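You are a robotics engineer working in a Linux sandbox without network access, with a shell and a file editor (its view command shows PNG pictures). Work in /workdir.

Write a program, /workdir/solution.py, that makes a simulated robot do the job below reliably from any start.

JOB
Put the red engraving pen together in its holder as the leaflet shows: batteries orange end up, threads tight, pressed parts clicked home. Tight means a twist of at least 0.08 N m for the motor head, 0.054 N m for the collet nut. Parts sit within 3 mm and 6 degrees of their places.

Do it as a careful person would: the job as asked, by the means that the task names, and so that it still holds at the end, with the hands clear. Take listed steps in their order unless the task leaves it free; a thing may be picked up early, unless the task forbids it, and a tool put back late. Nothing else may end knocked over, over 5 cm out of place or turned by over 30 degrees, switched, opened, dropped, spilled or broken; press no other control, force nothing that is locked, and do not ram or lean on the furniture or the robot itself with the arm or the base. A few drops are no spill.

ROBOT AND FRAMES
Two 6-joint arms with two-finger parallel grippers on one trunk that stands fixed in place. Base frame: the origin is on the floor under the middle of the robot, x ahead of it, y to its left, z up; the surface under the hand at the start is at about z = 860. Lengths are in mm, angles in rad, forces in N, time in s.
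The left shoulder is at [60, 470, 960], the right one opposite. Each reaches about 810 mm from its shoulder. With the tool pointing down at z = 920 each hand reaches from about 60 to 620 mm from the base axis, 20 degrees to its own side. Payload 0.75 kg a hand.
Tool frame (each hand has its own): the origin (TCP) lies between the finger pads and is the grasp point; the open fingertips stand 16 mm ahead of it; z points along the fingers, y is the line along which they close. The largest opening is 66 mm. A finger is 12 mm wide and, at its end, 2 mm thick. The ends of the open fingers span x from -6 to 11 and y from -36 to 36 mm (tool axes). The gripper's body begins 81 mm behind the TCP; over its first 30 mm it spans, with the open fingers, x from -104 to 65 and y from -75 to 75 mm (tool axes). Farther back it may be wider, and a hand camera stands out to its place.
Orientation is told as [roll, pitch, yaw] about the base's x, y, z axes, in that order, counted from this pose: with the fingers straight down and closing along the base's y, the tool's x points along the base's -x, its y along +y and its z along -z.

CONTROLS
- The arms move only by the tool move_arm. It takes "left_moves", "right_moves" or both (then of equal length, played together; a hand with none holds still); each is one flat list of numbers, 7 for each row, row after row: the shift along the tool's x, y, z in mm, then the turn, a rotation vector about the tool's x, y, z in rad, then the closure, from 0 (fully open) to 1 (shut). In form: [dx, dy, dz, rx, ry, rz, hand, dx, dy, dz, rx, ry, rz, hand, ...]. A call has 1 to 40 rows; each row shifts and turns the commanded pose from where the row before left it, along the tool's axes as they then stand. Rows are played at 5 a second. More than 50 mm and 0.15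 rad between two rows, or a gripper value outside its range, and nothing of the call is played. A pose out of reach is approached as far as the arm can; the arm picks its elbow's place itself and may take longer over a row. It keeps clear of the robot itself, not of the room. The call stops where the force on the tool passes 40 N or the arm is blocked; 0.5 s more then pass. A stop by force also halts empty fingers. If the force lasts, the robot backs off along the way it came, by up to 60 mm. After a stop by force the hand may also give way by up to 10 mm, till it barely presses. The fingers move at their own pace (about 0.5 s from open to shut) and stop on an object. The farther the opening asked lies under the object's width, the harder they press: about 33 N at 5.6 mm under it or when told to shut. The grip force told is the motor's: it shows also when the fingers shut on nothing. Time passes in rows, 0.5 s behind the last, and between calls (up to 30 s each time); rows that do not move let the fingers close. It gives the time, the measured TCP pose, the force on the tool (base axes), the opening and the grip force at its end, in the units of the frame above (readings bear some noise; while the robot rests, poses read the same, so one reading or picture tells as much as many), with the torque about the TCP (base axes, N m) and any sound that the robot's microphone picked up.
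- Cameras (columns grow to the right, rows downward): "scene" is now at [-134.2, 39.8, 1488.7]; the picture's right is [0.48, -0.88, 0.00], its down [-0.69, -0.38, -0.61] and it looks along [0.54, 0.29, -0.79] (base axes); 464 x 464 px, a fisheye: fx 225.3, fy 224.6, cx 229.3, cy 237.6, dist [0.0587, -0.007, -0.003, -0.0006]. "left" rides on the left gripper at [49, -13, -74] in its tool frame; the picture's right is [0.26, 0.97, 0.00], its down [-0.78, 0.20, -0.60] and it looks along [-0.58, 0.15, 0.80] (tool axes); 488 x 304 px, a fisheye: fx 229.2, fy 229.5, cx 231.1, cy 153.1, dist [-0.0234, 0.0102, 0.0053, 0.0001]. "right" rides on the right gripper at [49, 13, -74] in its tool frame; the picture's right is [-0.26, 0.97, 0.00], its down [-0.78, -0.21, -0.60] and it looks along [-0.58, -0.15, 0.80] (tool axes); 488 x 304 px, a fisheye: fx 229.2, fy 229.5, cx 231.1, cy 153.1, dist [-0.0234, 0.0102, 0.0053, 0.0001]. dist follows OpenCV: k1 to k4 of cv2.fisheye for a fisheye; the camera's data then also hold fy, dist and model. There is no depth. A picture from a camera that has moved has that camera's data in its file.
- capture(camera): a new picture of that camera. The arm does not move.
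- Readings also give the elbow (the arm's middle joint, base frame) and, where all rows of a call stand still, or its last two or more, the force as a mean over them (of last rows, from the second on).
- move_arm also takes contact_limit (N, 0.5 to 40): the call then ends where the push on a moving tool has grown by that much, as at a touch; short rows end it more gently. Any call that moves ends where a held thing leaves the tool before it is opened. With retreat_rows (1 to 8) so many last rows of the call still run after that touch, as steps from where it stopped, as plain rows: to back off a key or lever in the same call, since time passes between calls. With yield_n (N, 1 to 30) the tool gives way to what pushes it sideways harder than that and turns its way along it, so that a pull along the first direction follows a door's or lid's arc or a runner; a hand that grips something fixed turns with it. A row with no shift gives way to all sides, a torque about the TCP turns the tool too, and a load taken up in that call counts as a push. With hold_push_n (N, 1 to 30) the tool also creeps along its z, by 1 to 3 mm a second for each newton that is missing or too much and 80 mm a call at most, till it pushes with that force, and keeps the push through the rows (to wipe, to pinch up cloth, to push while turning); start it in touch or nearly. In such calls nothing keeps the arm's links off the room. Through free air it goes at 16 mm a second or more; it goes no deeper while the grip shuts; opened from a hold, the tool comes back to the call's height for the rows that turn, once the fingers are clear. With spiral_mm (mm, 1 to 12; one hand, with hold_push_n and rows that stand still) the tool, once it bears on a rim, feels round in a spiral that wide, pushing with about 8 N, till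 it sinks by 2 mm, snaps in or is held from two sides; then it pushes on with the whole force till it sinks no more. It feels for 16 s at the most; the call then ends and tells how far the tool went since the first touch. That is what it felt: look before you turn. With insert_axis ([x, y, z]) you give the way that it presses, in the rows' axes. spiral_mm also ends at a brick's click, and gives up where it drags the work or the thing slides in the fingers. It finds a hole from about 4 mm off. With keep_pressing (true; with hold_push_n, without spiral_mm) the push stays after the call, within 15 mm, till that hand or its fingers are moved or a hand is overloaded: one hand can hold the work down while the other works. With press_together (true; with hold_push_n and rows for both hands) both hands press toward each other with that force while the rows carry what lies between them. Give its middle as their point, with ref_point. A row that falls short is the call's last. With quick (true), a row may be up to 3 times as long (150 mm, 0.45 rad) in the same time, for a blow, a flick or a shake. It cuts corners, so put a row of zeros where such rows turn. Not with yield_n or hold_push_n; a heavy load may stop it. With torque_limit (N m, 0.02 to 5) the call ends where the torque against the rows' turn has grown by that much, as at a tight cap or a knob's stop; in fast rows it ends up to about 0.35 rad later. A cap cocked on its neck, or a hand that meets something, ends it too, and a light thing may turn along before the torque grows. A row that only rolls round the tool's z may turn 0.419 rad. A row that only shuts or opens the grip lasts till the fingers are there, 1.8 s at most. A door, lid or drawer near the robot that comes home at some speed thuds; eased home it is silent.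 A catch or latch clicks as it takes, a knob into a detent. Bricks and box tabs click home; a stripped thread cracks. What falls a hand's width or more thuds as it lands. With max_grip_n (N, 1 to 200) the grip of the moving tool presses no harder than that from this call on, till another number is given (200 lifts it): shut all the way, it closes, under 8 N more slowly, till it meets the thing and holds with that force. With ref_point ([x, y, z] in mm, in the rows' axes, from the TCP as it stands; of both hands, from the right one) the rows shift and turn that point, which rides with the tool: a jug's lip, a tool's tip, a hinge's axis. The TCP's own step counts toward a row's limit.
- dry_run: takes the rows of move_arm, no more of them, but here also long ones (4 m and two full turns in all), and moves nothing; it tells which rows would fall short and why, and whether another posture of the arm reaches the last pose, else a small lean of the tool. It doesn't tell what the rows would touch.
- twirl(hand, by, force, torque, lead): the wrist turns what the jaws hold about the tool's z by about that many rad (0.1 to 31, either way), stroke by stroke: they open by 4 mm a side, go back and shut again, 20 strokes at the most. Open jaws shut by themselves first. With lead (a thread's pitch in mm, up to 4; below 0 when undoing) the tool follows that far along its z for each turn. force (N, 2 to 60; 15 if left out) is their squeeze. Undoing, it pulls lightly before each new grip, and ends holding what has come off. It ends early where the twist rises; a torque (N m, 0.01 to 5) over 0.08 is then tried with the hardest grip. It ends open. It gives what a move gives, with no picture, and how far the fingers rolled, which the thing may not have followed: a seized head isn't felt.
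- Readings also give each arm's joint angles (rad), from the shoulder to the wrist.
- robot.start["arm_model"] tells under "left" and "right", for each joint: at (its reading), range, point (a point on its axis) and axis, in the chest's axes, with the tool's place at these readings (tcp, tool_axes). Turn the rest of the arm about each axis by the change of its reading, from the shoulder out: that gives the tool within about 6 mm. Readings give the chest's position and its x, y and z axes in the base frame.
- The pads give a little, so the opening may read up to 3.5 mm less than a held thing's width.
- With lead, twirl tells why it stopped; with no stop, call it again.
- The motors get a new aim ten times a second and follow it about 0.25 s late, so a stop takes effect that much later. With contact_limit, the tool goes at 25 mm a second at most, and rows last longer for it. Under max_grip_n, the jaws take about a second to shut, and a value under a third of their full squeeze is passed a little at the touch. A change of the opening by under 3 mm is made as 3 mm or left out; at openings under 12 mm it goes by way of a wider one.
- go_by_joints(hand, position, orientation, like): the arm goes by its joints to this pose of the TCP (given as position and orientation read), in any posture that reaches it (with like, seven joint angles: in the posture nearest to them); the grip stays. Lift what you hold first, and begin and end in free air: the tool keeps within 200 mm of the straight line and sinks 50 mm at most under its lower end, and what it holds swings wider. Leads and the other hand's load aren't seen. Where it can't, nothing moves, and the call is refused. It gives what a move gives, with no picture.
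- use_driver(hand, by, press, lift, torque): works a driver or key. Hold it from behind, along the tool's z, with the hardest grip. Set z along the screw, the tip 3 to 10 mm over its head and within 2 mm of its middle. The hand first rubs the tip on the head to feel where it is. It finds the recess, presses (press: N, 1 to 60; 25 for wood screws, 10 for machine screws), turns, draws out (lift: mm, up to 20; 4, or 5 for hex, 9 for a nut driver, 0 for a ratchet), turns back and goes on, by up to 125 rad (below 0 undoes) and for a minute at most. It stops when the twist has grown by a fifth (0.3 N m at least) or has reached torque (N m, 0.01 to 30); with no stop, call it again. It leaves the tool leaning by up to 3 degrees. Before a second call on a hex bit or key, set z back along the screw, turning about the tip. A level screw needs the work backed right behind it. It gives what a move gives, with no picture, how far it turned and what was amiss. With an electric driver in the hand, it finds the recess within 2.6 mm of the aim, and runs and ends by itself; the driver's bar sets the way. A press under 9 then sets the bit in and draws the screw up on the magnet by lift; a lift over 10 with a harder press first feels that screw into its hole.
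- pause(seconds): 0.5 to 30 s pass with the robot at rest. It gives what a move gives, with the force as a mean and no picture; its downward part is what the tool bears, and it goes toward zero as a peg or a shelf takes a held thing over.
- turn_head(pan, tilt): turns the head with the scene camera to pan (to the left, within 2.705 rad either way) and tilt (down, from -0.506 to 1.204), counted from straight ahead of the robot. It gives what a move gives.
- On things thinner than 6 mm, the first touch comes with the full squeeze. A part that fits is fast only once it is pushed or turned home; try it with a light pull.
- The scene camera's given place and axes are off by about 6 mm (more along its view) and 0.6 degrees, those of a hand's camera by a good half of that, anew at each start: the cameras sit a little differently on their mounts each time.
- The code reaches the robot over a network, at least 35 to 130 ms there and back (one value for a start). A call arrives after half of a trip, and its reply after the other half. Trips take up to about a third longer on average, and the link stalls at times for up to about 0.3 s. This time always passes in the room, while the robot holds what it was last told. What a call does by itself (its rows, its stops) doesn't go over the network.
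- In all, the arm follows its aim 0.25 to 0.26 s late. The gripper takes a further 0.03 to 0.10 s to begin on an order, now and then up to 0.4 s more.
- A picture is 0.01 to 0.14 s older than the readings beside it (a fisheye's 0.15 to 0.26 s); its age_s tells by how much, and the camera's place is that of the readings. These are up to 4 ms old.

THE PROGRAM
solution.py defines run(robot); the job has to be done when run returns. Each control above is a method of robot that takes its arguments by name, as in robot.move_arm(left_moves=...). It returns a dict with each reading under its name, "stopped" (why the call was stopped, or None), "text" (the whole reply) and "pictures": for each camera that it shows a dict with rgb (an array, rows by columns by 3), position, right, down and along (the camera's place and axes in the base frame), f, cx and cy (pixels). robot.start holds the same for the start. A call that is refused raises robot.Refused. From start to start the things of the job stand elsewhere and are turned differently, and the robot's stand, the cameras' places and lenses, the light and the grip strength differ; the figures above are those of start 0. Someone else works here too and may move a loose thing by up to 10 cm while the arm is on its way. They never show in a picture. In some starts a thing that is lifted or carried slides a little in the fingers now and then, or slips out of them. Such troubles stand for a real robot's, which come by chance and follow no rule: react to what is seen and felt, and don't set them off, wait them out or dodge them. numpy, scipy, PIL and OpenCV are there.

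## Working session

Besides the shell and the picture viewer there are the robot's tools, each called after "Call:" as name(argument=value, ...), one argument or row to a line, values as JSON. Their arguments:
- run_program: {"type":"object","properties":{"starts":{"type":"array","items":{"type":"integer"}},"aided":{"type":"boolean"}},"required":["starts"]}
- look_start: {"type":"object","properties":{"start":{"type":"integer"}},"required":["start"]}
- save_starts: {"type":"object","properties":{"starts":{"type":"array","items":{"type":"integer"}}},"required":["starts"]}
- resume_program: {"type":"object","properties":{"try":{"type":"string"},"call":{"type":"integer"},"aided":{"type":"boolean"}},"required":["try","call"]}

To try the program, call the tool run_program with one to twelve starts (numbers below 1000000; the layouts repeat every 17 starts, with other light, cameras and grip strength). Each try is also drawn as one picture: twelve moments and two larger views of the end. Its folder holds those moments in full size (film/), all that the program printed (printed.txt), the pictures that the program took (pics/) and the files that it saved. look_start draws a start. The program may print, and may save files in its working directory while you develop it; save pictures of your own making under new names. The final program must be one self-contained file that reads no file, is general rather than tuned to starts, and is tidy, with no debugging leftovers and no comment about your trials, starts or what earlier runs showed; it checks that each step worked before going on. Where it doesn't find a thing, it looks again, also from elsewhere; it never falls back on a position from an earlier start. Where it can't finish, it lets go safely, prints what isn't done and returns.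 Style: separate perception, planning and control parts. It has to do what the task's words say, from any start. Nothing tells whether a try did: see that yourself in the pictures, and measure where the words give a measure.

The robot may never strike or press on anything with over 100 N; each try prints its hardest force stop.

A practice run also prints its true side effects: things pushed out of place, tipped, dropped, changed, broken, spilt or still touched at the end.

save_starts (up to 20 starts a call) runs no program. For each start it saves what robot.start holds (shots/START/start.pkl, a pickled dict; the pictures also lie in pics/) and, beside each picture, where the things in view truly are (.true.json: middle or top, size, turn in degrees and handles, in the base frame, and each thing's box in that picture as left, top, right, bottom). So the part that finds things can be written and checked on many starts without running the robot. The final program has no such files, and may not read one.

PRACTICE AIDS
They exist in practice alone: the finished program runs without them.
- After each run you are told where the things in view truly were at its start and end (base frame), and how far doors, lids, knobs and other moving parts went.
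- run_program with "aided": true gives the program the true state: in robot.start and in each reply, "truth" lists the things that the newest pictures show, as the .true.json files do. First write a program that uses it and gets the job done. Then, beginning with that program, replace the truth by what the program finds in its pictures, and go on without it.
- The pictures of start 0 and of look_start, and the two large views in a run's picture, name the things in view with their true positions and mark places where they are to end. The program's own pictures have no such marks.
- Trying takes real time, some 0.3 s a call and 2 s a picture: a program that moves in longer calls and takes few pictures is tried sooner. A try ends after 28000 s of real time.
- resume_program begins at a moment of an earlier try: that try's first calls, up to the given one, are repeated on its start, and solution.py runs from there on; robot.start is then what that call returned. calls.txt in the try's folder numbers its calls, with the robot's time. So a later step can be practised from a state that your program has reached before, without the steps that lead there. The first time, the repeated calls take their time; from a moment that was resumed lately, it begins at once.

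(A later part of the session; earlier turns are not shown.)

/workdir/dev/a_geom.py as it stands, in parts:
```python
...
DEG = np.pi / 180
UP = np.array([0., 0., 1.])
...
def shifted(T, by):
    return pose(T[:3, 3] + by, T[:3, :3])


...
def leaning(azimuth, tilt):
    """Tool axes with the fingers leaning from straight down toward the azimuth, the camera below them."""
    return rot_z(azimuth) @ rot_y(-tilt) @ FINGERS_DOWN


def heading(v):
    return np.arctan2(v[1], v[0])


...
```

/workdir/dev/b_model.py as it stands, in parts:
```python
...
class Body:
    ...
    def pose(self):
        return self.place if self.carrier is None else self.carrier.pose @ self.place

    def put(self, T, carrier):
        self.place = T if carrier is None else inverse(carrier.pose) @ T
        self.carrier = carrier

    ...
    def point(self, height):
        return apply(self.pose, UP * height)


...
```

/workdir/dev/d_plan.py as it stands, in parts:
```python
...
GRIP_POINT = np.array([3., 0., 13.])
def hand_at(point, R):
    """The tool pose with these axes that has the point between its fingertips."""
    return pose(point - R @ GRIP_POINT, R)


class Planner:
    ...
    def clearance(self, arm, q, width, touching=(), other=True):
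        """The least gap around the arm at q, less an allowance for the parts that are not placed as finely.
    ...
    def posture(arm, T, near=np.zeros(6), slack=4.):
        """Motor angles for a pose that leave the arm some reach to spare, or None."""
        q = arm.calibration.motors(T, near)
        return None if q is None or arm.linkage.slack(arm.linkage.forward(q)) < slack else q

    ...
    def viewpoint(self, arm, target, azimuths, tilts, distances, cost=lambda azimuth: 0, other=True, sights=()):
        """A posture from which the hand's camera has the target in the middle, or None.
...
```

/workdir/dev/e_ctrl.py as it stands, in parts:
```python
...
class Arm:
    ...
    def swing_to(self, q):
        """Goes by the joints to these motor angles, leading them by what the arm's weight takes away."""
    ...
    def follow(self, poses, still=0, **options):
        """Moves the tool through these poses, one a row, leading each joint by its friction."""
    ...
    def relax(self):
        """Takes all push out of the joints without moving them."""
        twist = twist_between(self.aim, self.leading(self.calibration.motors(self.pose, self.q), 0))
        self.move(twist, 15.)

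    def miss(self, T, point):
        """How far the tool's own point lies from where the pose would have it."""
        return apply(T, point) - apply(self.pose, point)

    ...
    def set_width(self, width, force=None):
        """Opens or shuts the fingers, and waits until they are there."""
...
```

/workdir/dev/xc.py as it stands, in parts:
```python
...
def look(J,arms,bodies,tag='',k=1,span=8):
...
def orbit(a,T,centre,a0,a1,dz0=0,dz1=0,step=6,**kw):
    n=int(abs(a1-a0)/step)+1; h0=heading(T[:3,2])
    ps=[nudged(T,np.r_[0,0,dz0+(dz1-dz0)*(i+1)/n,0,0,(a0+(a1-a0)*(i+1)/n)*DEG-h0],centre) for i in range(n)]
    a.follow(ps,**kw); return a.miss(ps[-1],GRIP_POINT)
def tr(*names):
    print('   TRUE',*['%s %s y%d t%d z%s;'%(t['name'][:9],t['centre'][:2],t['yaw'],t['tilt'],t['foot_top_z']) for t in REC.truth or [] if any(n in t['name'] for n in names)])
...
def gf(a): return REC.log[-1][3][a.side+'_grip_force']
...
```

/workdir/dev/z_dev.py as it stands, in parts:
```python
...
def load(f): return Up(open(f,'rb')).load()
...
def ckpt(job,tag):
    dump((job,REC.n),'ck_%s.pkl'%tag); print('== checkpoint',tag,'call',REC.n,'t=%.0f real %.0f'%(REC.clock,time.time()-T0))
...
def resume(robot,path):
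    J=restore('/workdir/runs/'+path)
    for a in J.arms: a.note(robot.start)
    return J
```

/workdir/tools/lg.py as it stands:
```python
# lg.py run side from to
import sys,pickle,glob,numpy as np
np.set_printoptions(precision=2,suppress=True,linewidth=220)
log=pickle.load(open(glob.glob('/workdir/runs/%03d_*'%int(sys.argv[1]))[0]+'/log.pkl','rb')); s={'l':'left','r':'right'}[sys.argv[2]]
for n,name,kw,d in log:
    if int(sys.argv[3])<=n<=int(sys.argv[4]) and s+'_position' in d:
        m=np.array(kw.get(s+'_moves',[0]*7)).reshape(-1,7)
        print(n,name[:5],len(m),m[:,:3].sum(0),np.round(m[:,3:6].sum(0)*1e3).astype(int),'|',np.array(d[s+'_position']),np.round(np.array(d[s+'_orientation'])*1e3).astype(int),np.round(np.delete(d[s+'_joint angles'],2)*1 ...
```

```bash
cd /workdir && ./pr 34 170
```

```text
 glide miss [-0.92 1.31 -0.3 ]
 look 491 hover cpu 0.4 l [-0.13 -0.13 0.2 0.04 0.01 0.04] 0.52 r [ 0.1 -0.07 0.31 0.03 -0.13 0.08] 0.61
 barrel [355.17 -59.77 881.05] axis [0.25 0.24] yaw -2.7 moved [ 0.02 0.02 -0.03 0.03 -0.01 -0.25] 0.74/32 0.00/0
 burr [ 357.43 -59.55 1041.91] axis [0.03 0.56] yaw 4.0 moved [ 0.15 -0.13 0.32 -0.32 -0.05 0.08] 0.41/30 0.67/26
 align 491 [-1.58 0.43 -5.86] [0.32 0.22 0.01]
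 align 492 [ 0.72 0.04 -2.22] [-0.19 0.25 -0.13]
 align 493 [ 0.26 -0.22 -1.59] [-0.2 0.16 0.03]
 sink 493 [ 0.22 -0.26 -9.59] [0.1 0.8 2.9]
 sink 494 [ 0.54 0.06 -5.78] [-0.7 0.6 2.5]
 sink 495 [ 0.2 -0.58 -4.19] [0.2 1. 4.4]
 sink 496 [-0.84 -2.05 -3.97] [1.4 1.5 7.9]
 sink 497 [-1.37 -2.76 -4.02] [1.5 3.1 9.4]
 peck 0 left 4.019907852195729
 look 500 rim cpu 0.4 l [-0.25 -0.16 -0.06 -0.01 0.01 0. ] 0.50 r [ 0.07 -0.29 -0.2 0.07 -0.01 0.16] 0.61
 barrel [355. -59.97 881.05] axis [1.07 1.22] yaw -2.9 moved [-0.18 -0.2 0.01 -0.98 0.82 -0.14] 0.76/32 0.00/0
 burr [ 357.5 -55.76 1032.62] axis [-0.88 -1.9 ] yaw 4.2 moved [ 0.11 -0.03 -0.17 1.06 -0.53 0.15] 0.29/30 0.62/26
 rim miss [ 0.34 -0.96 0.37]
 glide miss [-1.18 1.8 -0.48]
 look 504 hover cpu 0.4 l [ 0.02 0.02 -0.03 0.02 0.01 0.02] 0.51 r [ 0.13 0.13 0.46 0.01 0.02 -0.05] 0.59
 barrel [355.15 -59.73 881.05] axis [0.4 0.08] yaw -3.2 moved [ 0.16 0.24 -0. 1.14 -0.68 -0.27] 0.74/32 0.00/0
 burr [ 359.44 -57.98 1042.46] axis [1.58 2.64] yaw 3.8 moved [-0.23 -0.35 0.44 -1.37 0.85 -0.03] 0.32/30 0.72/26
 align 504 [-3.22 -1.54 -6.42] [ 2.56 -1.19 -0. ]
 align 505 [ 0.76 -0.23 0.79] [-0.16 -0.04 -0.02]
 align 506 [ 0.61 0.91 -0.16] [ 0.19 -0.05 -0.22]
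 align 507 [-0.16 0.32 -1.2 ] [-0.22 -0.11 0.07]
 sink 507 [-0.21 0.31 -9.2 ] [-0.2 0.3 2.9]
 sink 508 [-0.42 0.18 -7.71] [0.8 0.7 3.2]
 sink 509 [-0.43 -0.22 -5.01] [ 0.1 -0.6 2.8]
 sink 510 [-0.84 -0.23 -2.02] [-0.6 1.1 2.7]
 sink 511 [-0.36 0.32 0.09] [0.6 0.7 3.7]
 peck 1 left -0.08799156987015522
 sink 511 [ -0.47 0.29 -15.91] [0.6 0.7 3.7]
 sink 512 [ -0.71 -0.08 -12.33] [-0.5 0.2 3.1]
 sink 513 [ -1.45 -1.44 -10.51] [1.2 2.6 7.5]
 sink 514 [ -1.95 -1.97 -10.44] [ 1.7 2.7 10.7]
 sink 515 [ -2.47 -2.62 -10.48] [ 1.8 2.4 13.3]
left 10.476372138781244
 look 518 in cpu 0.4 l [-0.02 -0.04 0.22 0.04 0. 0.03] 0.54 r [-0.41 0.07 -0.29 -0.05 -0.1 0.13] 0.62
 barrel [355.03 -59.94 881.02] axis [0.92 0.94] yaw -3.4 moved [-0.12 -0.21 -0.02 -0.86 0.52 -0.22] 0.76/32 0.00/0
 burr [ 358.57 -56.08 1022.69] axis [-0.87 -1.75] yaw 3.9 moved [-0.23 0.13 -0.29 -0.26 -0.1 0.13] 0.33/16 0.56/12
 TRUE motor hea [357.0, -59.0] y-80 t1 z[967.0, 1033.0]; yellow-ba [358.0, -59.0] y-87 t1 z[1023.0, 1061.0];
 retreat miss [-2.79 1.7 2.97]
 look 525 free cpu 0.5 l [ 0.05 -0.03 -0.12 0.02 0.02 0.01] 0.48 r [-0.18 0.06 -0.18 0.05 0.19 -0.17] 0.52
 holder [354.63 -60.05 868.96] axis [-0.02 0.02] yaw -0.3 moved [-0.18 -0.14 0. -0. -0. 0.27] 0.64/20 0.00/0
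 barrel [355. -60.03 881.04] axis [0.26 0.46] yaw -3.2 moved [-0.03 -0.09 0.02 0.48 -0.65 0.16] 0.75/32 0.00/0
 burr [ 356.61 -57.76 1022.45] axis [-1.47 -1.79] yaw 4.3 moved [-1.68 -0.97 -0.3 -0.26 -0.75 0.15] 0.23/36 0.55/36
 TRUE motor hea [356.0, -60.0] y-80 t0 z[967.0, 1033.0]; yellow-ba [356.0, -60.0] y-95 t0 z[1023.0, 1061.0];
[ 0. 0. 55.42]
== checkpoint burr call 525 t=687 real 48
pick collet nut clearance 2.1292234769134666 slack 278.2068318052783
 glide miss [ 0.62 0.46 -0.43]
 look 532 pre cpu 0.2 l [ 0.34 -1.18 1.25 0.06 0.3 -0.4 ] 0.50
 collet nut [271.52 51.62 869. ] axis [ 0.02 -0. ] yaw -0.0 moved [ 0.02 -0.38 0. 0. 0.02 -0. ] 0.73/40
 align 533 [-3.47 3.11 -8.25] [ 0.8 0.23 -0.29]
 align 534 [-4.68 1.7 -8.6 ] [0.59 0.45 0.01]
 align 535 [-2.34 1.95 -3.78] [ 0.94 -0.03 -0.01]
 align 536 [-2.46 2.25 -4.1 ] [ 1.02 0.05 -0.05]
 align 537 [-1.8 0.61 -4.22] [0.18 0.02 0.17]
 align 538 [-0.97 1.54 -4.2 ] [ 0.27 -0.15 0.23]
 align 539 [-0.79 1.26 -2.26] [ 0.37 -0.31 0.01]
 align 540 [-1.13 0.63 -1.58] [ 0.49 -0.21 0.2 ]
 sink 540 [-1.13 0.63 -5.58] [-0.2 0.5 2.6]
 sink 541 [-0.6 1.78 -3.49] [-0.2 -1.5 3. ]
 sink 542 [ 0.15 1.59 -0.69] [-0.3 -0.6 4. ]
 lowered 10 [ 0.15 1.59 -0.69]
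 grip 12.2 [-0.46 1.15 -0.22]
 look 545 shut cpu 0.2 l [0.6 0.63 0.75 0.02 0.09 0.22] 0.42
 collet nut [272.12 51.66 869.03] axis [0.14 0.04] yaw -0.0 moved [ 0.61 0.04 0.02 -0.04 0.12 -0. ] 0.57/25
 lift miss [-0.7 -0.97 50.52]
 TRUE collet nu [273.0, 53.0] y-89 t0 z[869.0, 885.0];
 look 551 hover cpu 0.6 l [-0.39 0.44 0.03 0.05 0.06 0.02] 0.44 r [-0.34 -0.43 -0.36 -0.1 0.26 -0.3 ] 0.62
 holder [355.17 -60.22 868.96] axis [-0.02 0.02] yaw -0.2 moved [ 0.54 -0.17 0. 0. 0. 0.05] 0.00/0 0.57/57
 barrel [355.52 -60.16 881.06] axis [0.34 0.43] yaw -3.1 moved [ 0.52 -0.13 0.01 0.03 0.08 0.14] 0.00/0 0.74/26
 collet nut [ 353.56 -56.79 1090.2 ] axis [0.15 0.81] yaw 2.7 moved [-0.3 0.41 0.04 0.13 0.08 0.01] 0.49/25 0.56/20
 TRUE collet nu [353.0, -58.0] y-86 t1 z[1089.0, 1105.0];
== checkpoint held call 551 t=723 real 78
 glide miss [ 1.04 0.12 -0.66]
 look 555 hover cpu 0.5 l [ 0.05 0.01 -0.35 -0.11 -0.05 -0.01] 0.51 r [-0.21 0.05 0.07 -0.01 -0.01 -0.03] 0.63
 barrel [355.5 -60.14 881.06] axis [0.4 0.48] yaw -3.0 moved [-0.02 0.02 0. -0.05 0.06 0.09] 0.00/0 0.73/26
 collet nut [ 355.85 -59.52 1066.62] axis [0.17 0.45] yaw 2.7 moved [-0.05 0.15 -0.27 0.07 0.01 -0.01] 0.57/25 0.61/21
 align 555 [ 0.9 0.89 -5.57] [-0.03 0.23 0.24]
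 align 556 [1.14 0.23 0.72] [ 0.15 -0.04 -0.12]
 align 557 [-0.48 -0.74 -2.37] [-0.07 0.14 0.05]
 align 558 [-0.85 0.17 -0.67] [ 0.33 0.12 -0. ]
 align 559 [-0.1 -0.6 -1.16] [-0.07 -0.1 0.14]
 align 560 [ 0.28 -0.41 -0.67] [-0.07 -0.1 0.13]
 sink 560 [ 0.22 -0.48 -8.67] [ 2.3 -5.1 2.2]
 sink 561 [-0.16 -0.05 -8.21] [ 2.2 -2.8 2.3]
 sink 562 [ 0.23 -0.43 -2.79] [ 2.3 -3.3 2.8]
 sink 563 [ 0. -0.15 -2.4 ] [ 2.3 -3.8 2.9]
 sink 564 [-0.14 -0.21 -0.81] [ 2. -2.6 2.7]
 sink 565 [-0.35 0.07 -0.12] [ 1.9 -3.3 2.3]
 peck 0 left 0.12020558288236316
 sink 565 [ -0.47 -0.07 -17.12] [ 1.9 -3.3 2.3]
 sink 566 [ -0.21 -0.57 -11.39] [ 1.9 -3.4 2.8]
 sink 567 [-0.21 -0.12 -7.54] [ 2. -3.5 2.2]
 sink 568 [-0.37 -0.63 -2.92] [ 1.5 -2.2 3.5]
 sink 569 [-0.3 -0.65 -1.13] [ 2.2 -2.3 2.6]
 sink 570 [-0.35 -0.71 0.36] [ 0.7 -1.5 2.8]
left -0.36029025199422904
 look 573 above cpu 0.5 l [ 0.14 -0.14 -0.75 -0.08 -0.06 0.02] 0.53 r [-0.03 -0.03 -0.01 0.01 0. -0.01] 0.61
 barrel [355.51 -60.15 881.07] axis [0.43 0.56] yaw -2.9 moved [ 0.01 -0.01 0.01 -0.07 0.03 0.09] 0.00/0 0.74/26
 collet nut [ 356.71 -58.29 1035.89] axis [-0.46 1.95] yaw 2.9 moved [-0.1 0.29 -0.3 -1.23 -0.7 0.04] 0.46/24 0.58/17
 TRUE yellow-ba [356.0, -60.0] y-95 t0 z[1023.0, 1061.0]; collet nu [356.0, -60.0] y-86 t1 z[1036.0, 1051.0];
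 sink 573 [ -0.15 -0.5 -15.83] [ 0.8 -2.5 2.1]
 sink 574 [ -0.32 -1.16 -11.21] [ 1.2 -1.8 3.4]
 sink 575 [-1.06 -0.8 -8.26] [ 1.3 -1.1 3.3]
 sink 576 [-1.01 -0.54 -3.17] [-0.4 -0.2 2.4]
 sink 577 [-1.27 -0.41 -2.4 ] [ 0.3 -1.1 4.2]
 sink 578 [-1.63 0.14 -2.34] [ 1. -1.6 5.5]
 sink 579 [-1.98 0.91 -2.1 ] [ 1.6 -2. 7.2]
 sink 580 [-2.32 1.64 -2.38] [ 0.9 -2.7 9.8]
 sink 581 [-2.59 2.19 -2.33] [ 2.6 -4.1 11.1]
 sink 582 [-2.94 2.65 -1.87] [ 2.1 -2.7 11.6]
left 1.873462642441723
 look 585 in cpu 0.5 l [ 0.13 -0.38 -0.05 -0.02 -0.08 -0.04] 0.56 r [-0.24 0.2 0.04 0. -0.02 0.01] 0.60
 barrel [355.31 -59.9 881.06] axis [ 1.43 -0.6 ] yaw -2.8 moved [-0.2 0.25 -0.01 1.15 0.99 0.09] 0.40/3 0.72/27
 collet nut [ 358.89 -61.29 1023.1 ] axis [-0.56 2.42] yaw 3.0 moved [-0.27 0.32 0.22 1.22 0.84 -0.08] 0.41/24 0.51/11
 TRUE yellow-ba [358.0, -63.0] y-96 t1 z[1023.0, 1061.0]; collet nu [358.0, -63.0] y-84 t1 z[1023.0, 1039.0];
== checkpoint on call 585 t=762 real 138
calls 585 real 138
 
```

```bash
cd /workdir && python tools/lg.py 34 l 526 556; python - <<'EOF'
import pickle
log=pickle.load(open('/workdir/runs/034_start13/log.pkl','rb'))
for n,name,kw,d in log:
    if n in (533,546): print(n,d['text'],d['clock'])
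EOF
```

```text
526 go_by 1 [0 0 0] [0 0 0] | [ 304.9  -26.3 1027.9] [  96 -955 -857] [1260  215 1688 -913  538 1087] [ 0.  -0.5  0. ] 66.1
527 go_by 1 [0 0 0] [0 0 0] | [ 305.   -26.2 1027.9] [  96 -955 -857] [1260  215 1688 -913  538 1087] [ 0.4 -0.6  0.6] 66.1
528 go_by 1 [0 0 0] [0 0 0] | [268.7  55.9 922.6] [   51  -740 -1168] [1108  105 2119  -61  178   16] [ 2.2 -7.2 -1.8] 66.1
529 move_ 1 [0. 0. 0.] [0 0 0] | [268.3  56.4 922.3] [   47  -740 -1167] [1108  103 2122  -44  176   -2] [ 2.2 -6.2 -1.2] 30.1
530 move_ 5 [23.94 -1.2  21.94] [ 2 15  0] | [267.8  57.5 901.1] [   43  -745 -1162] [1107  147 2154  -66   94   24] [ 1.4 -0.8  2.8] 30.1
531 pause 1 [0 0 0] [0 0 0] | [267.8  57.7 900.9] [   43  -745 -1162] [1107  148 2155  -66   94   24] [-0.4 -0.4  3.8] 30.1
533 move_ 4 [1.37 3.31 5.52] [-27 -25  -2] | [273.5  56.2 896.5] [   56  -768 -1150] [1105  166 2161 -483   51  450] [-0.2 -1.5  2. ] 30.1
534 move_ 9 [-0.06  0.11  0.1 ] [0 0 0] | [273.4  57.3 896.5] [   56  -764 -1160] [1100  164 2162 -243   52  195] [-0.8 -0.5  2.6] 30.1
535 move_ 9 [ 3.15 -1.19  2.62] [-7 -7 -2] | [272.3  57.4 892. ] [   48  -768 -1150] [1101  175 2169 -473   33  438] [-0.5 -1.1  1.4] 30.1
536 move_ 9 [ 3.49 -1.04  0.63] [-1 14  3] | [272.4  57.1 892.3] [   49  -770 -1150] [1101  175 2169 -476   31  442] [ 0.1 -0.5  1.3] 30.1
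537 move_ 9 [ 2.83 -0.77  0.09] [-1 11  3] | [270.3  58.3 892.2] [   49  -754 -1159] [1103  169 2168 -183   51  141] [-0.1 -0.3  3. ] 30.1
538 move_ 9 [ 0.51 -0.16  0.78] [-3 -3 -1] | [269.   57.2 892.1] [   42  -754 -1157] [1103  171 2168  -94   49   56] [ 1.2 -0.6  2.5] 30.1
539 move_ 9 [0.61 0.14 0.6 ] [-3 -3  0] | [269.7  57.8 890.3] [   42  -755 -1150] [1105  173 2171 -257   44  222] [-1.3 -1.1  3.1] 30.1
540 move_ 9 [0.57 0.05 0.24] [-2  0  1] | [269.1  58.1 889.5] [   38  -757 -1154] [1103  176 2173  -87   37   49] [-0.2  0.5  2.6] 30.1
541 move_ 2 [ 2.41 -0.2   1.83] [0 0 0] | [268.6  57.  887.4] [   38  -759 -1155] [1105  182 2173  -98   28   59] [-0.2 -1.5  3. ] 30.1
542 move_ 2 [ 2.24 -0.18  1.7 ] [0 0 0] | [267.8  57.2 884.6] [   37  -759 -1157] [1105  187 2178  -94   17   56] [-0.3 -0.6  4. ] 30.1
543 move_ 1 [0. 0. 0.] [0 0 0] | [268.3  57.6 884.1] [   39  -761 -1159] [1103  188 2180  -82   12   42] [0.4 0.5 3.6] 12.2
544 pause 1 [0 0 0] [0 0 0] | [268.5  57.9 884.2] [   39  -761 -1159] [1103  188 2180  -82   12   42] [-0.2  0.   4.8] 12.2
546 move_ 12 [-56.52   2.25 -45.64] [ 41 -30  -6] | [268.9  58.1 884.3] [   37  -761 -1153] [1101  188 2180  -65   12   26] [-0.6  1.9  1.7] 12.2
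547 go_by 1 [0 0 0] [0 0 0] | [ 319.4    7.2 1089.1] [   45  -749 -1101] [1068  120 1503  -33  770    0] [ 1.  -1.5 -4. ] 12.2
548 go_by 1 [0 0 0] [0 0 0] | [ 351.9  -51.3 1104.4] [   40  -775 -1091] [1068  349 1136  -31  881    3] [-5.1  7.8 -4.7] 12.2
549 pause 1 [0 0 0] [0 0 0] | [ 352.2  -51.5 1104.8] [   40  -777 -1091] [1068  351 1134  -31  881    3] [-4.1  8.3 -4.1] 12.2
552 move_ 6 [17.76 -0.06 21.44] [ 1 16  0] | [ 353.9  -54.  1082.1] [   44  -773 -1095] [1068  361 1192  -33  817    3] [-0.2 -1.3  3.3] 12.2
553 pause 1 [0 0 0] [0 0 0] | [ 354.   -53.9 1081.7] [   44  -772 -1095] [1068  361 1192  -33  817    3] [-0.2 -1.   3.3] 12.2
556 move_ 9 [-1.5  -0.18 -4.21] [  0 -16  -2] | [ 354.   -54.1 1076. ] [   37  -772 -1084] [1068  361 1211  -35  799   10] [ 3.5 -6.8  2.4] 12.2
533 clock: 698.5
left_position: [273.5, 56.2, 896.5]
left_orientation: [0.056, -0.768, -1.15]
left_contact_force: [-0.2, -1.5, 2.0]
left_torque: [0.12, 0.05, 0.05]
left_grip_width: 30.1
left_grip_force: 0.1
left_joint angles: [1.105, 0.166, 0.0, 2.161, -0.483, 0.051, 0.45]
left_elbow: [108.9, 372.9, 1246.0]
right_position: [249.6, -136.9, 1033.8]
right_orientation: [0.091, -0.962, 0.686]
right_contact_force: [0.0, -0.7, 1.5]
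right_torque: [-0.09, 0.04, -0.14]
right_grip_width: 65.5
right_grip_force: 0.1
right_joint angles: [1.237, -0.358, 0.0, 2.318, -0.958, 0.443, 1.236]
right_elbow: [43.9, -516.2, 1262.1]
left joints allow a turn about the tool's z of: [4.189, -2.618]
chest position: [0.1, -0.1, 959.9]
chest axes: [[1.0, 0.0, 0.0], [0.0, 1.0, 0.0], [0.0, 0.0, 1.0]]
head pan, tilt: [-0.565, 1.007] 698.5
546 clock: 719.0
left_position: [268.9, 58.1, 884.3]
left_orientation: [0.037, -0.761, -1.153]
left_contact_force: [-0.6, 1.9, 1.7]
left_torque: [-0.18, -0.04, 0.05]
left_grip_width: 12.2
left_grip_force: 32.5
left_joint angles: [1.101, 0.188, 0.0, 2.18, -0.065, 0.012, 0.026]
left_elbow: [112.0, 368.2, 1243.9]
left hand out of reach, approached as far as the arm can: row 1 (row 1: the arm can't take that pose from this posture; short by 16.0 mm and 0.052 rad)
right_position: [248.8, -137.0, 1032.2]
right_orientation: [0.087, -0.958, 0.691]
right_contact_force: [0.1, -0.5, 1.1]
right_torque: [-0.06, -0.02, -0.03]
right_grip_width: 65.5
right_grip_force: 0.0
right_joint angles: [1.239, -0.356, 0.0, 2.321, -0.96, 0.442, 1.236]
right_elbow: [43.9, -516.2, 1262.1]
left joints allow a turn about the tool's z of: [4.363, -4.712]
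chest position: [0.1, -0.1, 959.9]
chest axes: [[1.0, 0.0, 0.0], [0.0, 1.0, 0.0], [0.0, 0.0, 1.0]]
head pan, tilt: [-0.565, 1.007] 719.0
```

```bash
cd /workdir
cat dev/x11.py dev/x12.py dev/x13.py dev/x14.py; ./pr 23 150 | head -70
```

```text
def main(robot):
    J=resume(robot,'008_start13/ck_cal.pkl'); L,R=J.arms; P=J.planner
    b=J.parts['barrel']; H=J.holder
    pick(J,L,b,55,-90,45,44,200,log=1)
    J.travel(L,P.posture(L,seat(L,b,H,42+30))); observe(J,R,H.point(50),15)
    look(J,[L,R],[H,b],'hover'); ckpt(J,'held')
    if not peck(J,L,b,H,42,[H]): return
    print('left',lower(J,L,b,H,11))
    look(J,[L,R],[H,b],'in'); truth('barrel','holder')
    release(J,L,b,H,44,60)
    look(J,[L,R],[H,b],'free'); truth('barrel','holder'); ckpt(J,'barrel')
def main(robot):
    J=resume(robot,'020_start13/ck_barrel.pkl'); L,R=J.arms; P=J.planner
    b=J.parts['barrel']; H=J.holder
    observe(J,R,b.point(100),20)
    for name in ('battery','second battery'):
        c=J.parts[name]
        pick(J,L,c,36,-55,45,26,15,log=1)
        J.travel(L,P.posture(L,seat(L,c,b,96+25,-60)))
        look(J,[L,R],[b,c],'hover')
        if not peck(J,L,c,b,96,[b],-60,.5): return
        print('left',lower(J,L,c,b,96-27,-60))
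        look(J,[L,R],[b,c],'in'); truth('battery')
        release(J,L,c,b,26,40); J.bodies.remove(c)
        look(J,[L,R],[b],'free'); truth('battery')
    ckpt(J,'batteries')
    m=J.parts['motor head']
    observe(J,L,b.point(110),-55)
    pick(J,R,m,32,45,45,40,200,log=1)
    J.travel(R,P.posture(R,seat(R,m,b,96+25,50)))
    look(J,[L,R],[b,m],'hover'); ckpt(J,'motor_held')
    if not peck(J,R,m,b,96,[b],50,.4): return
    print('left',lower(J,R,m,b,85,50))
    look(J,[L,R],[b,m],'in'); truth('battery','motor'); ckpt(J,'motor_on')
def main(robot):
    J=resume(robot,'022_start13/ck_s0.pkl'); L,R=J.arms; P=J.planner
    b=J.parts['barrel']; H=J.holder; m=J.parts['motor head']
    az=0
    L.swing_to(P.viewpoint(L,m.point(0),np.array([-75,-85,-65])*DEG,(45,35),(220,240),other=False))
    for k in range(1,14):
        c=m.point(32); T=hand_at(c,leaning(az*DEG,45*DEG))
        if k==1: print('clear',[round(P.clearance(R,P.posture(R,hand_at(c,leaning(z*DEG,45*DEG))),32,[m])) for z in (0,50,100)])
        print('back',orbit(R,T,c,az,100,step=7))
        R.set_width(0,12); print(' grip',R.width,R.miss(hand_at(c,leaning(100*DEG,45*DEG)),GRIP_POINT))
        for a0,a1 in ((100,67),(67,33),(33,0)):
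            print('  turn',orbit(R,T,c,a0,a1,-2,-2),R.force,R.torque)
        az=0
        R.set_width(32)
        look(J,[L],[H,b,m],'free'); tr('motor','holder','barrel')
        ckpt(J,'s%d'%k)
        if abs(heading(H.pose[:,0]))>8*DEG: break
def main(robot):
    J=resume(robot,'023_start13/ck_s12.pkl'); L,R=J.arms; P=J.planner
    b=J.parts['barrel']; H=J.holder; m=J.parts['motor head']
    c=m.point(32); T=hand_at(c,leaning(0*DEG,45*DEG))
    R.swing_to(R.q); az=0
    for force in (None,20,200,200):
        print('force',force,'back',orbit(R,T,c,az,80,step=7))
        if force: R.set_width(0,force); print(' grip',R.width,REC.log[-1][3]['right_grip_force'],R.miss(hand_at(c,leaning(80*DEG,45*DEG)),GRIP_POINT))
        for a0 in range(80,20,-10):
            e=orbit(R,T,c,a0,a0-10,-1,-1,step=3,still=4); print('  turn',e,'%.1f'%(heading(R.pose[:3,2])/DEG),R.force,R.torque)
            if force: REC.capture(camera='left'); tr('motor','holder','barrel')
        az=20
        R.set_width(32)
        look(J,[L],[H,b,m],'free'); tr('motor','holder','barrel')
        ckpt(J,'t%s'%force)
clear [1, 23, 8]
back [-1.23 0.98 0.76]
 grip 17.8 [-0.27 -0.43 -0.06]
 turn [-0.94 -1.28 -2.32] [4.2 4.7 2.3] [-0.04 0.22 0.07]
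 turn [ 0.49 0.74 -1.67] [-2. -4.8 -0.1] [0.19 0.04 0.1 ]
 turn [-0.87 0.68 -0.35] [-1.2 -5.9 0.4] [0.12 0.02 0.14]
 look 230 free cpu 0.3 l [-0.33 0.5 -0.66 0.04 -0.05 0.19] 0.54
 holder [355.02 -59.95 868.97] axis [-0.02 0.01] yaw -0.2 moved [-0.17 0.14 -0. -0. -0. 0.35] 0.53/70
 barrel [355.33 -59.28 880.78] axis [-0.12 -0.59] yaw 0.3 moved [-0.23 0.2 -0.01 0.32 0.01 0.27] 0.53/24
 motor head [355.17 -60.27 971.14] axis [0.16 0. ] yaw 4.0 moved [-0.18 -0.31 -0.27 0.36 -0.04 0.27] 0.54/34
 TRUE battery b [355.0, -60.0] y-92 t0 z[881.0, 977.0]; motor hea [355.0, -60.0] y78 t0 z[971.0, 1037.0]; assembly [355.0, -60.0] y-90 t0 z[869.0, 911
== checkpoint s1 call 230 t=274 real 24
back [-0.52 1.77 0.62]
 grip 17.8 [-1.5 0.5 -0.11]
 turn [-1.15 -0.8 -2.35] [3.9 4.8 2.9] [-0.02 0.13 0.1 ]
 turn [ 0.72 0.89 -1.63] [-3.1 -5.5 -0.4] [0.16 0.04 0.11]
 turn [-0.83 0.39 -0.2 ] [-1.5 -6.5 0.2] [ 0.07 -0.09 0.13]
 look 238 free cpu 0.3 l [ 0.01 0.11 -0.04 -0.01 -0.03 0.01] 0.54
 holder [355.04 -60. 868.97] axis [-0.02 0.01] yaw -0.1 moved [ 0.03 -0.05 -0. -0. -0. 0.14] 0.53/70
 barrel [355.28 -59.29 880.77] axis [ 0.03 -0.83] yaw 0.4 moved [-0.05 -0.01 -0.01 0.24 0.15 0.11] 0.53/22
 motor head [355.36 -60.67 970.55] axis [ 0.3 -0.26] yaw 4.1 moved [ 0.19 -0.41 -0.6 0.26 0.14 0.11] 0.58/35
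 TRUE battery b [355.0, -60.0] y-91 t0 z[881.0, 977.0]; motor hea [355.0, -60.0] y-21 t0 z[971.0, 1037.0]; assembly [355.0, -60.0] y-90 t0 z[869.0, 91
== checkpoint s2 call 238 t=288 real 40
back [-1.74 1.44 0.57]
 grip 18.2 [-0.92 0.51 -0.56]
 turn [-1.03 -0.61 -2.79] [3.6 3.6 2.3] [-0.04 0.17 0.1 ]
 turn [ 0.58 0.17 -2.25] [-2.7 -4.9 0.1] [0.2 0.08 0.08]
 turn [ 0.09 0.07 -0.87] [-1.8 -5.9 -1. ] [0.12 0.01 0.09]
 look 246 free cpu 0.3 l [-0.11 -0.06 0.07 -0.02 -0.02 -0. ] 0.55
 holder [354.95 -59.74 868.96] axis [-0.02 0.01] yaw 0.1 moved [-0.09 0.26 -0. -0. -0. 0.17] 0.54/70
 barrel [355.17 -59.01 880.77] axis [ 0. -0.97] yaw 0.5 moved [-0.1 0.29 -0. 0.13 -0.03 0.14] 0.58/22
 motor head [355.25 -60.59 970.05] axis [ 0.2 -0.41] yaw 4.2 moved [-0.12 0.09 -0.49 0.15 -0.1 0.14] 0.56/36
 TRUE battery b [355.0, -60.0] y-92 t0 z[881.0, 977.0]; motor hea [355.0, -60.0] y-119 t0 z[970.0, 1036.0]; assembly [355.0, -60.0] y-90 t0 z[869.0, 9
== checkpoint s3 call 246 t=302 real 54
back [-1.43 1.98 -0.1 ]
 grip 17.8 [-1.16 1.54 -0.06]
 turn [-0.59 -1.14 -2.3 ] [3.9 4.4 2.7] [-0.04 0.22 0.08]
 turn [ 0.47 1.26 -1.93] [-3.2 -5.7 -0.4] [0.14 0.02 0.1 ]
 turn [-0.66 0.84 -0.55] [-2.5 -6.3 -0.6] [0.12 0.01 0.1 ]
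 look 254 free cpu 0.3 l [-0.18 0.05 -0.13 0.02 0.01 -0.03] 0.52
 holder [355.02 -59.84 868.96] axis [-0.02 0.01] yaw 0.1 moved [ 0.07 -0.09 -0. -0. -0. -0.02] 0.54/70
 barrel [355.21 -59.07 880.76] axis [ 0.02 -1.14] yaw 0.6 moved [ 0.04 -0.07 -0.01 0.17 0.02 0.1 ] 0.54/22
 motor head [355.32 -60.92 969.63] axis [ 0.27 -0.57] yaw 4.3 moved [ 0.07 -0.33 -0.42 0.15 0.07 0.1 ] 0.50/35
 TRUE battery b [355.0, -60.0] y-90 t0 z[881.0, 977.0]; motor hea [355.0, -60.0] y142 t0 z[970.0, 1036.0]; assembly [355.0, -60.0] y-90 t0 z[869.0, 91
== checkpoint s4 call 254 t=316 real 67
back [-2.27 1.8 0.53]
 grip 18.2 [-1.78 1.31 -0.68]
 turn [-1.68 -0.33 -3.01] [3.4 3.7 2.1] [0.01 0.17 0.1 ]
 turn [ 0.82 0.67 -2.2 ] [-3.3 -5.1 0.2] [0.18 0.05 0.08]
 turn [ 0.18 0.43 -1.15] [-2.1 -6.2 1.1] [ 0.12 -0.02 0.11]
 look 262 free cpu 0.3 l [-0.03 -0.09 -0.04 -0.01 -0. -0. ] 0.53
 holder [354.98 -59.78 868.96] axis [-0.02 0.01] yaw 0.0 moved [-0.04 0.05 -0. -0. -0. -0.07] 0.54/70
 barrel [355.11 -58.99 880.76] axis [ 0.07 -1.37] yaw 0.6 moved [-0.09 0.08 0.01 0.23 0.05 -0.04] 0.57/22
 motor head [355.35 -61.17 969.17] axis [ 0.38 -0.78] yaw 4.3 moved [ 0.03 -0.26 -0.46 0.22 0.11 -0.04] 0.51/36
 TRUE battery b [355.0, -60.0] y-91 t0 z[881.0, 977.0]; motor hea [355.0, -60.0] y44 t0 z[969.0, 1035.0]; assembly [355.0, -60.0] y-90 t0 z[869.0, 911
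== checkpoint s5 call 262 t=330 real 82
back [-1.87 1.83 -0.75]
 grip 17.8 [-1.79 1.85 -1.04]
 turn [-1.05 -1.15 -3.24] [4. 4. 2.8] [-0.06 0.2 0.09]
 turn [ 0.79 1. -2.69] [-2.7 -4.5 -0.1] [0.13 0.05 0.06]
 turn [-0.16 0.36 -1.34] [-1.5 -5.5 0.1] [0.12 0.06 0.14]
 look 270 free cpu 0.3 l [ 0.11 -0.11 0.11 -0.01 -0.03 0.01] 0.52
 holder [354.96 -59.76 868.96] axis [-0.02 0.01] yaw 0.1 moved [-0.02 0.03 -0. -0. -0. 0.05] 0.53/70
 barrel [355.02 -58.96 880.76] axis [ 0.24 -1.44] yaw 0.8 moved [-0.09 0.03 0. 0.07 0.16 0.18] 0.56/22
 motor head [355.49 -61.26 968.65] axis [ 0.59 -0.84] yaw 4.5 moved [ 0.14 -0.09 -0.52 0.05 0.21 0.18] 0.50/35
 TRUE battery b [355.0, -60.0] y-90 t0 z[881.0, 977.0]; motor hea [355.0, -60.0] y-56 t0 z[969.0, 1035.0]; assembly [355.0, -60.0] y-90 t0 z[869.0, 91
== checkpoint s6 call 270 t=344 real 96
back [-1.55 1.93 -0.17]
 grip 18.2 [-2.18 1.51 -0.17]
 turn [-1.19 0.25 -2.61] [4.8 4.8 2. ] [-0.06 0.17 0.08]
```

```bash
cd /workdir && cat > dev/x23.py <<'EOF'
def main(robot):
    J=resume(robot,'034_start13/ck_on.pkl'); L,R=J.arms; P=J.planner; a=L
    b=J.parts['barrel']; H=J.holder; m=J.parts['motor head']; u=J.parts['burr']; n=J.parts['collet nut']
    a.relax(); a.set_width(26); n.put(n.pose,m); n.place=pose(UP*56)
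    R.swing_to(P.viewpoint(R,m.point(50),np.array([75,85,65])*DEG,(55,45,65),(200,220),other=False))
    look(J,[L,R],[H,b,n],'free'); tr('nut','holder','barrel')
    A,B=-15,-115; az=-61; bias=np.zeros(3)
    for k in range(1,14):
        c=n.point(8); T=hand_at(c,leaning(az*DEG,45*DEG))
        if k==1: print('clear',[(round(P.clearance(a,q,26,[n])),round(q[4],2)) for z in (A,-65,B) for q in [P.posture(a,hand_at(c,leaning(z*DEG,45*DEG)))]])
        e=orbit(a,shifted(T,bias),c+bias,az,A,step=7)-bias; print('back',e,'bias',bias)
        a.set_width(0,20); print(' grip',a.width,gf(a),a.miss(hand_at(c,leaning(A*DEG,45*DEG)),GRIP_POINT))
        e2=orbit(a,shifted(T,bias),c+bias,A,B,-.5,-.5,step=7,still=3)-bias; print('  turn',e2,a.force,a.torque)
        bias=bias+(e+e2)/2*.5*np.array([1,1,0]); az=B
        a.set_width(26)
        look(J,[R],[b,n],'free'); tr('nut','holder','barrel','motor'); print('   nut z',n.place[2,3]); n.place=pose(UP*n.place[2,3])
        ckpt(J,'s%d'%k)
        if abs(heading(H.pose[:,0]))>8*DEG: break
EOF
./mk x23
```

```text
(no output)
```

Call:
resume_program(
  try="034_start13",
  call=585,
  aided=true,
)

```text
start 13: the program ran to its end; ended at 929 s after 84 calls; force stops 0; side effects: none; picture: runs/035_start13/film.png
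truly, at the start (base frame, mm): battery barrel middle [383.0, 34.0, 917.0], turned -90.0 degrees; battery middle [383.0, 89.0, 891.0], turned -90.0 degrees; battery middle [328.0, 89.0, 891.0], turned -90.0 degrees; rubber grip sleeve middle [456.0, -201.0, 872.0], turned 97.0 degrees; motor head middle [380.0, -152.0, 902.0], turned -90.0 degrees; nose ring middle [275.0, -5.0, 873.0], turned -90.0 degrees; yellow-banded burr middle [295.0, -152.0, 893.0], turned -90.0 degrees; collet nut middle [271.0, 52.0, 877.0], turned -90.0 degrees; clear guard cap middle [321.0, -233.0, 878.0], turned -53.0 degrees; pen parts board middle [335.0, -60.0, 872.0], turned -90.0 degrees; assembly holder middle [355.0, -60.0, 890.0], turned -90.0 degrees; engraving pen leaflet middle [322.0, -509.0, 993.0], turned -90.0 degrees; polishing cloth middle [335.0, 246.0, 861.0], its own corners [[236.0, 353.0, 861.0], [225.0, 159.0, 861.0], [422.0, 146.0, 862.0], [433.0, 340.0, 862.0]], 100% lying open; heart stencil middle [530.0, -235.0, 860.0], turned -94.0 degrees; star stencil middle [535.0, -370.0, 860.0], turned -87.0 degrees; leaf stencil middle [530.0, 35.0, 860.0], turned -92.0 degrees
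truly, at the end (base frame, mm): battery barrel middle [356.0, -61.0, 929.0], turned -93.0 degrees; rubber grip sleeve middle [356.0, -61.0, 997.0], turned 36.0 degrees; motor head middle [356.0, -61.0, 1000.0], turned -88.0 degrees; nose ring middle [356.0, -61.0, 1016.0], turned -98.0 degrees; yellow-banded burr middle [356.0, -61.0, 1042.0], turned -99.0 degrees; collet nut middle [356.0, -61.0, 1029.0], turned -94.0 degrees; clear guard cap middle [321.0, -233.0, 878.0], turned -53.0 degrees; assembly holder middle [356.0, -60.0, 890.0], turned -91.0 degrees; pen parts board middle [336.0, -60.0, 872.0], turned -90.0 degrees; diamond stencil middle [535.0, -100.0, 860.0], turned -88.0 degrees; leaf stencil middle [530.0, 35.0, 860.0], turned -92.0 degrees; heart stencil middle [530.0, -235.0, 860.0], turned -94.0 degrees; top left drawer unit drawer middle [453.0, 35.0, 744.0], slid to 0.0 (shut 0.0, open 475.0); air plant middle [691.0, -101.0, 1011.0], turned -90.0 degrees; polishing cloth middle [335.0, 246.0, 861.0], its own corners [[236.0, 353.0, 861.0], [225.0, 159.0, 861.0], [422.0, 146.0, 862.0], [433.0, 340.0, 862.0]], 100% lying open; star stencil middle [535.0, -370.0, 860.0], turned -87.0 degrees
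truly, parts that move: top left drawer unit drawer slides from 0 (shut) to 475 (open) mm: 0 at the start, 0 to 0 on the way, 0 at the end
```

```bash
cd /workdir && ./pr 35 210 | grep -v '^ look\|^ barrel\|^ collet'
```

```text
 holder [355.07 -60.09 868.96] axis [-0.03 0.02] yaw -0.3 moved [-0.1 0.13 0. -0. -0. -0.06] 0.00/0 0.52/66
 TRUE battery b [356.0, -60.0] y-91 t0 z[881.0, 977.0]; collet nu [356.0, -60.0] y-84 t0 z[1023.0, 1039.0]; assembly [356.0, -61.0] y-91 t0 z[869.0, 911.0];
clear [(5, np.float64(1.25)), (5, np.float64(0.72)), (5, np.float64(1.41))]
back [ 0.78 -0.57 1.51] bias [0. 0. 0.]
 grip 12.2 17.2 [-0.09 -0.58 1.27]
 turn [-1.11 -0.2 1.73] [-8.8 9.8 -0.1] [-0.09 -0.16 0.16]
 TRUE battery b [356.0, -61.0] y-92 t0 z[881.0, 977.0]; motor hea [356.0, -61.0] y-81 t0 z[967.0, 1033.0]; collet nu [356.0, -61.0] y177 t0 z[1023.0, 1038.0]; assembly [356.0, -60.0] y-91 t0 z[869.0, 911.0];
 nut z 55.85619956942696
== checkpoint s1 call 597 t=779 real 32
back [ 0.61 -0.09 1.45] bias [-0.08 -0.19 0. ]
 grip 12.9 19.7 [-0.03 0.65 1.13]
 turn [-1.55 -0.89 1.52] [-8.8 8.6 -0.2] [-0.07 -0.18 0.14]
 TRUE battery b [356.0, -61.0] y-92 t0 z[881.0, 977.0]; motor hea [356.0, -61.0] y-81 t0 z[967.0, 1033.0]; collet nu [356.0, -61.0] y86 t0 z[1023.0, 1038.0]; assembly [356.0, -60.0] y-91 t0 z[869.0, 911.0];
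 nut z 55.739760527479234
== checkpoint s2 call 603 t=791 real 51
back [1.07 0.17 1.5 ] bias [-0.32 -0.44 0. ]
 grip 12.9 19.3 [0.24 0.42 0.54]
 turn [-1.17 0.63 1.4 ] [-8.1 8. -0.4] [-0.08 -0.17 0.17]
 TRUE battery b [356.0, -61.0] y-94 t0 z[881.0, 977.0]; motor hea [356.0, -60.0] y-83 t0 z[967.0, 1033.0]; collet nu [356.0, -60.0] y-4 t0 z[1022.0, 1038.0]; assembly [356.0, -60.0] y-91 t0 z[869.0, 911.0];
 nut z 55.407768246897945
== checkpoint s3 call 609 t=804 real 67
back [1.01 0.45 0.96] bias [-0.34 -0.24 0. ]
 grip 12.9 18.9 [0.03 0.74 0.61]
 turn [-1.63 0.14 1.27] [-8.9 9.5 -0.2] [-0.08 -0.15 0.16]
 TRUE battery b [356.0, -61.0] y-93 t0 z[881.0, 977.0]; motor hea [356.0, -61.0] y-82 t0 z[967.0, 1033.0]; collet nu [356.0, -61.0] y-94 t0 z[1022.0, 1038.0]; assembly [356.0, -60.0] y-91 t0 z[869.0, 911.0];
 nut z 55.19812273824482
== checkpoint s4 call 615 t=816 real 81
back [1.04 0.32 0.86] bias [-0.5 -0.09 0. ]
 grip 12.9 19.4 [-0.06 0.08 0.37]
 turn [-2.02 0.04 0.44] [-2.3 1.9 0.4] [-0.04 -0.14 0.13]
 TRUE battery b [356.0, -61.0] y-93 t0 z[881.0, 977.0]; motor hea [356.0, -61.0] y-82 t0 z[967.0, 1033.0]; collet nu [356.0, -61.0] y176 t0 z[1022.0, 1038.0]; assembly [356.0, -60.0] y-91 t0 z[869.0, 911.0];
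 nut z 55.130033724770556
== checkpoint s5 call 621 t=828 real 93
back [0.83 0.27 1.49] bias [-0.74 0. 0. ]
 grip 12.9 19.2 [0.49 0.48 1.03]
 turn [-1.55 -0.26 1.46] [-8.6 8.1 0. ] [ 0.01 -0.18 0.14]
 TRUE battery b [356.0, -61.0] y-93 t0 z[881.0, 977.0]; motor hea [356.0, -61.0] y-82 t0 z[967.0, 1033.0]; collet nu [356.0, -61.0] y86 t0 z[1022.0, 1037.0]; assembly [356.0, -60.0] y-91 t0 z[869.0, 911.0];
 nut z 54.889871537570684
== checkpoint s6 call 627 t=841 real 106
back [1.72 0.46 0.42] bias [-0.92 0. 0. ]
 grip 12.9 19.2 [0.21 0.38 0.07]
 turn [-1.34 0.24 0.46] [-8.9 7.7 0.8] [-0.05 -0.19 0.15]
 TRUE battery b [356.0, -61.0] y-93 t0 z[881.0, 977.0]; motor hea [356.0, -61.0] y-82 t0 z[967.0, 1033.0]; collet nu [356.0, -61.0] y-4 t0 z[1022.0, 1037.0]; assembly [356.0, -60.0] y-91 t0 z[869.0, 911.0];
 nut z 54.85905336002679
== checkpoint s7 call 633 t=854 real 120
back [0.28 0.14 1.03] bias [-0.83 0.18 0. ]
 grip 12.9 19.5 [-0.68 1.22 0.43]
 turn [-1.23 -0.38 0.83] [-8.4 8.5 -0.4] [-0.11 -0.15 0.16]
 TRUE battery b [356.0, -61.0] y-93 t0 z[881.0, 977.0]; motor hea [356.0, -61.0] y-82 t0 z[967.0, 1033.0]; collet nu [356.0, -61.0] y-94 t0 z[1022.0, 1037.0]; assembly [356.0, -60.0] y-91 t0 z[869.0, 911.0];
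 nut z 54.69771897811552
== checkpoint s8 call 639 t=867 real 135
back [ 1.44 0.62 -0.62] bias [-1.07 0.12 0. ]
 grip 12.9 19.9 [ 1.26 1.07 -0.13]
 turn [-1.69 0.32 0.41] [-8.7 9.1 0.5] [-0.09 -0.19 0.14]
 TRUE battery b [356.0, -60.0] y-94 t0 z[881.0, 977.0]; motor hea [356.0, -60.0] y-83 t0 z[967.0, 1033.0]; collet nu [356.0, -60.0] y176 t0 z[1021.0, 1037.0]; assembly [356.0, -60.0] y-91 t0 z[869.0, 911.0];
 nut z 54.17506868467535
== checkpoint s9 call 645 t=880 real 150
back [0.44 0.83 0.03] bias [-1.13 0.36 0. ]
 grip 12.9 19.8 [ 0.34 0.01 -1.05]
 turn [-1.43 -0.01 -0.47] [-7.9 8.5 0.1] [-0.09 -0.11 0.13]
 TRUE battery b [356.0, -61.0] y-93 t0 z[881.0, 977.0]; motor hea [356.0, -60.0] y-82 t0 z[967.0, 1033.0]; collet nu [356.0, -60.0] y87 t0 z[1021.0, 1037.0]; assembly [356.0, -60.0] y-91 t0 z[869.0, 911.0];
 nut z 53.85086085469163
== checkpoint s10 call 651 t=892 real 165
back [ 0.34 -0.36 0.14] bias [-1.38 0.56 0. ]
 grip 12.9 19.4 [-0.57 0.41 -0.2 ]
 turn [-1.47 0.14 0.13] [-7.9 7.9 0. ] [-0.09 -0.19 0.17]
 TRUE battery b [356.0, -61.0] y-93 t0 z[881.0, 977.0]; motor hea [356.0, -61.0] y-82 t0 z[967.0, 1033.0]; collet nu [356.0, -61.0] y-4 t0 z[1021.0, 1036.0]; assembly [356.0, -60.0] y-91 t0 z[869.0, 911.0];
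 nut z 53.69299426920634
== checkpoint s11 call 657 t=905 real 182
back [ 1.12 -0.07 -0.63] bias [-1.66 0.51 0. ]
 grip 12.9 19.3 [ 0.69 0.11 -1.21]
 turn [-1.42 -0.19 -0.63] [-8.6 7.9 0.8] [-0.04 -0.13 0.22]
 TRUE battery b [356.0, -60.0] y-94 t0 z[881.0, 977.0]; motor hea [356.0, -60.0] y-83 t0 z[967.0, 1033.0]; collet nu [356.0, -60.0] y-89 t0 z[1021.0, 1036.0]; assembly [356.0, -60.0] y-91 t0 z[869.0, 911.0];
 nut z 53.60950581602776
== checkpoint s12 call 663 t=917 real 197
back [ 0.33 -0.14 -0. ] bias [-1.74 0.44 0. ]
 grip 12.2 16.9 [-0.71 0.91 -0.67]
 turn [-2.07 -0.36 -0.31] [-8.9 9. 0.1] [-0.08 -0.13 0.12]
 TRUE battery b [356.0, -61.0] y-93 t0 z[881.0, 977.0]; motor hea [356.0, -61.0] y-88 t0 z[967.0, 1033.0]; collet nu [356.0, -61.0] y-94 t0 z[1021.0, 1036.0]; assembly [356.0, -60.0] y-91 t0 z[869.0, 911.0];
 nut z 53.41658886064522
== checkpoint s13 call 669 t=929 real 213
calls 669 real 213
 
```

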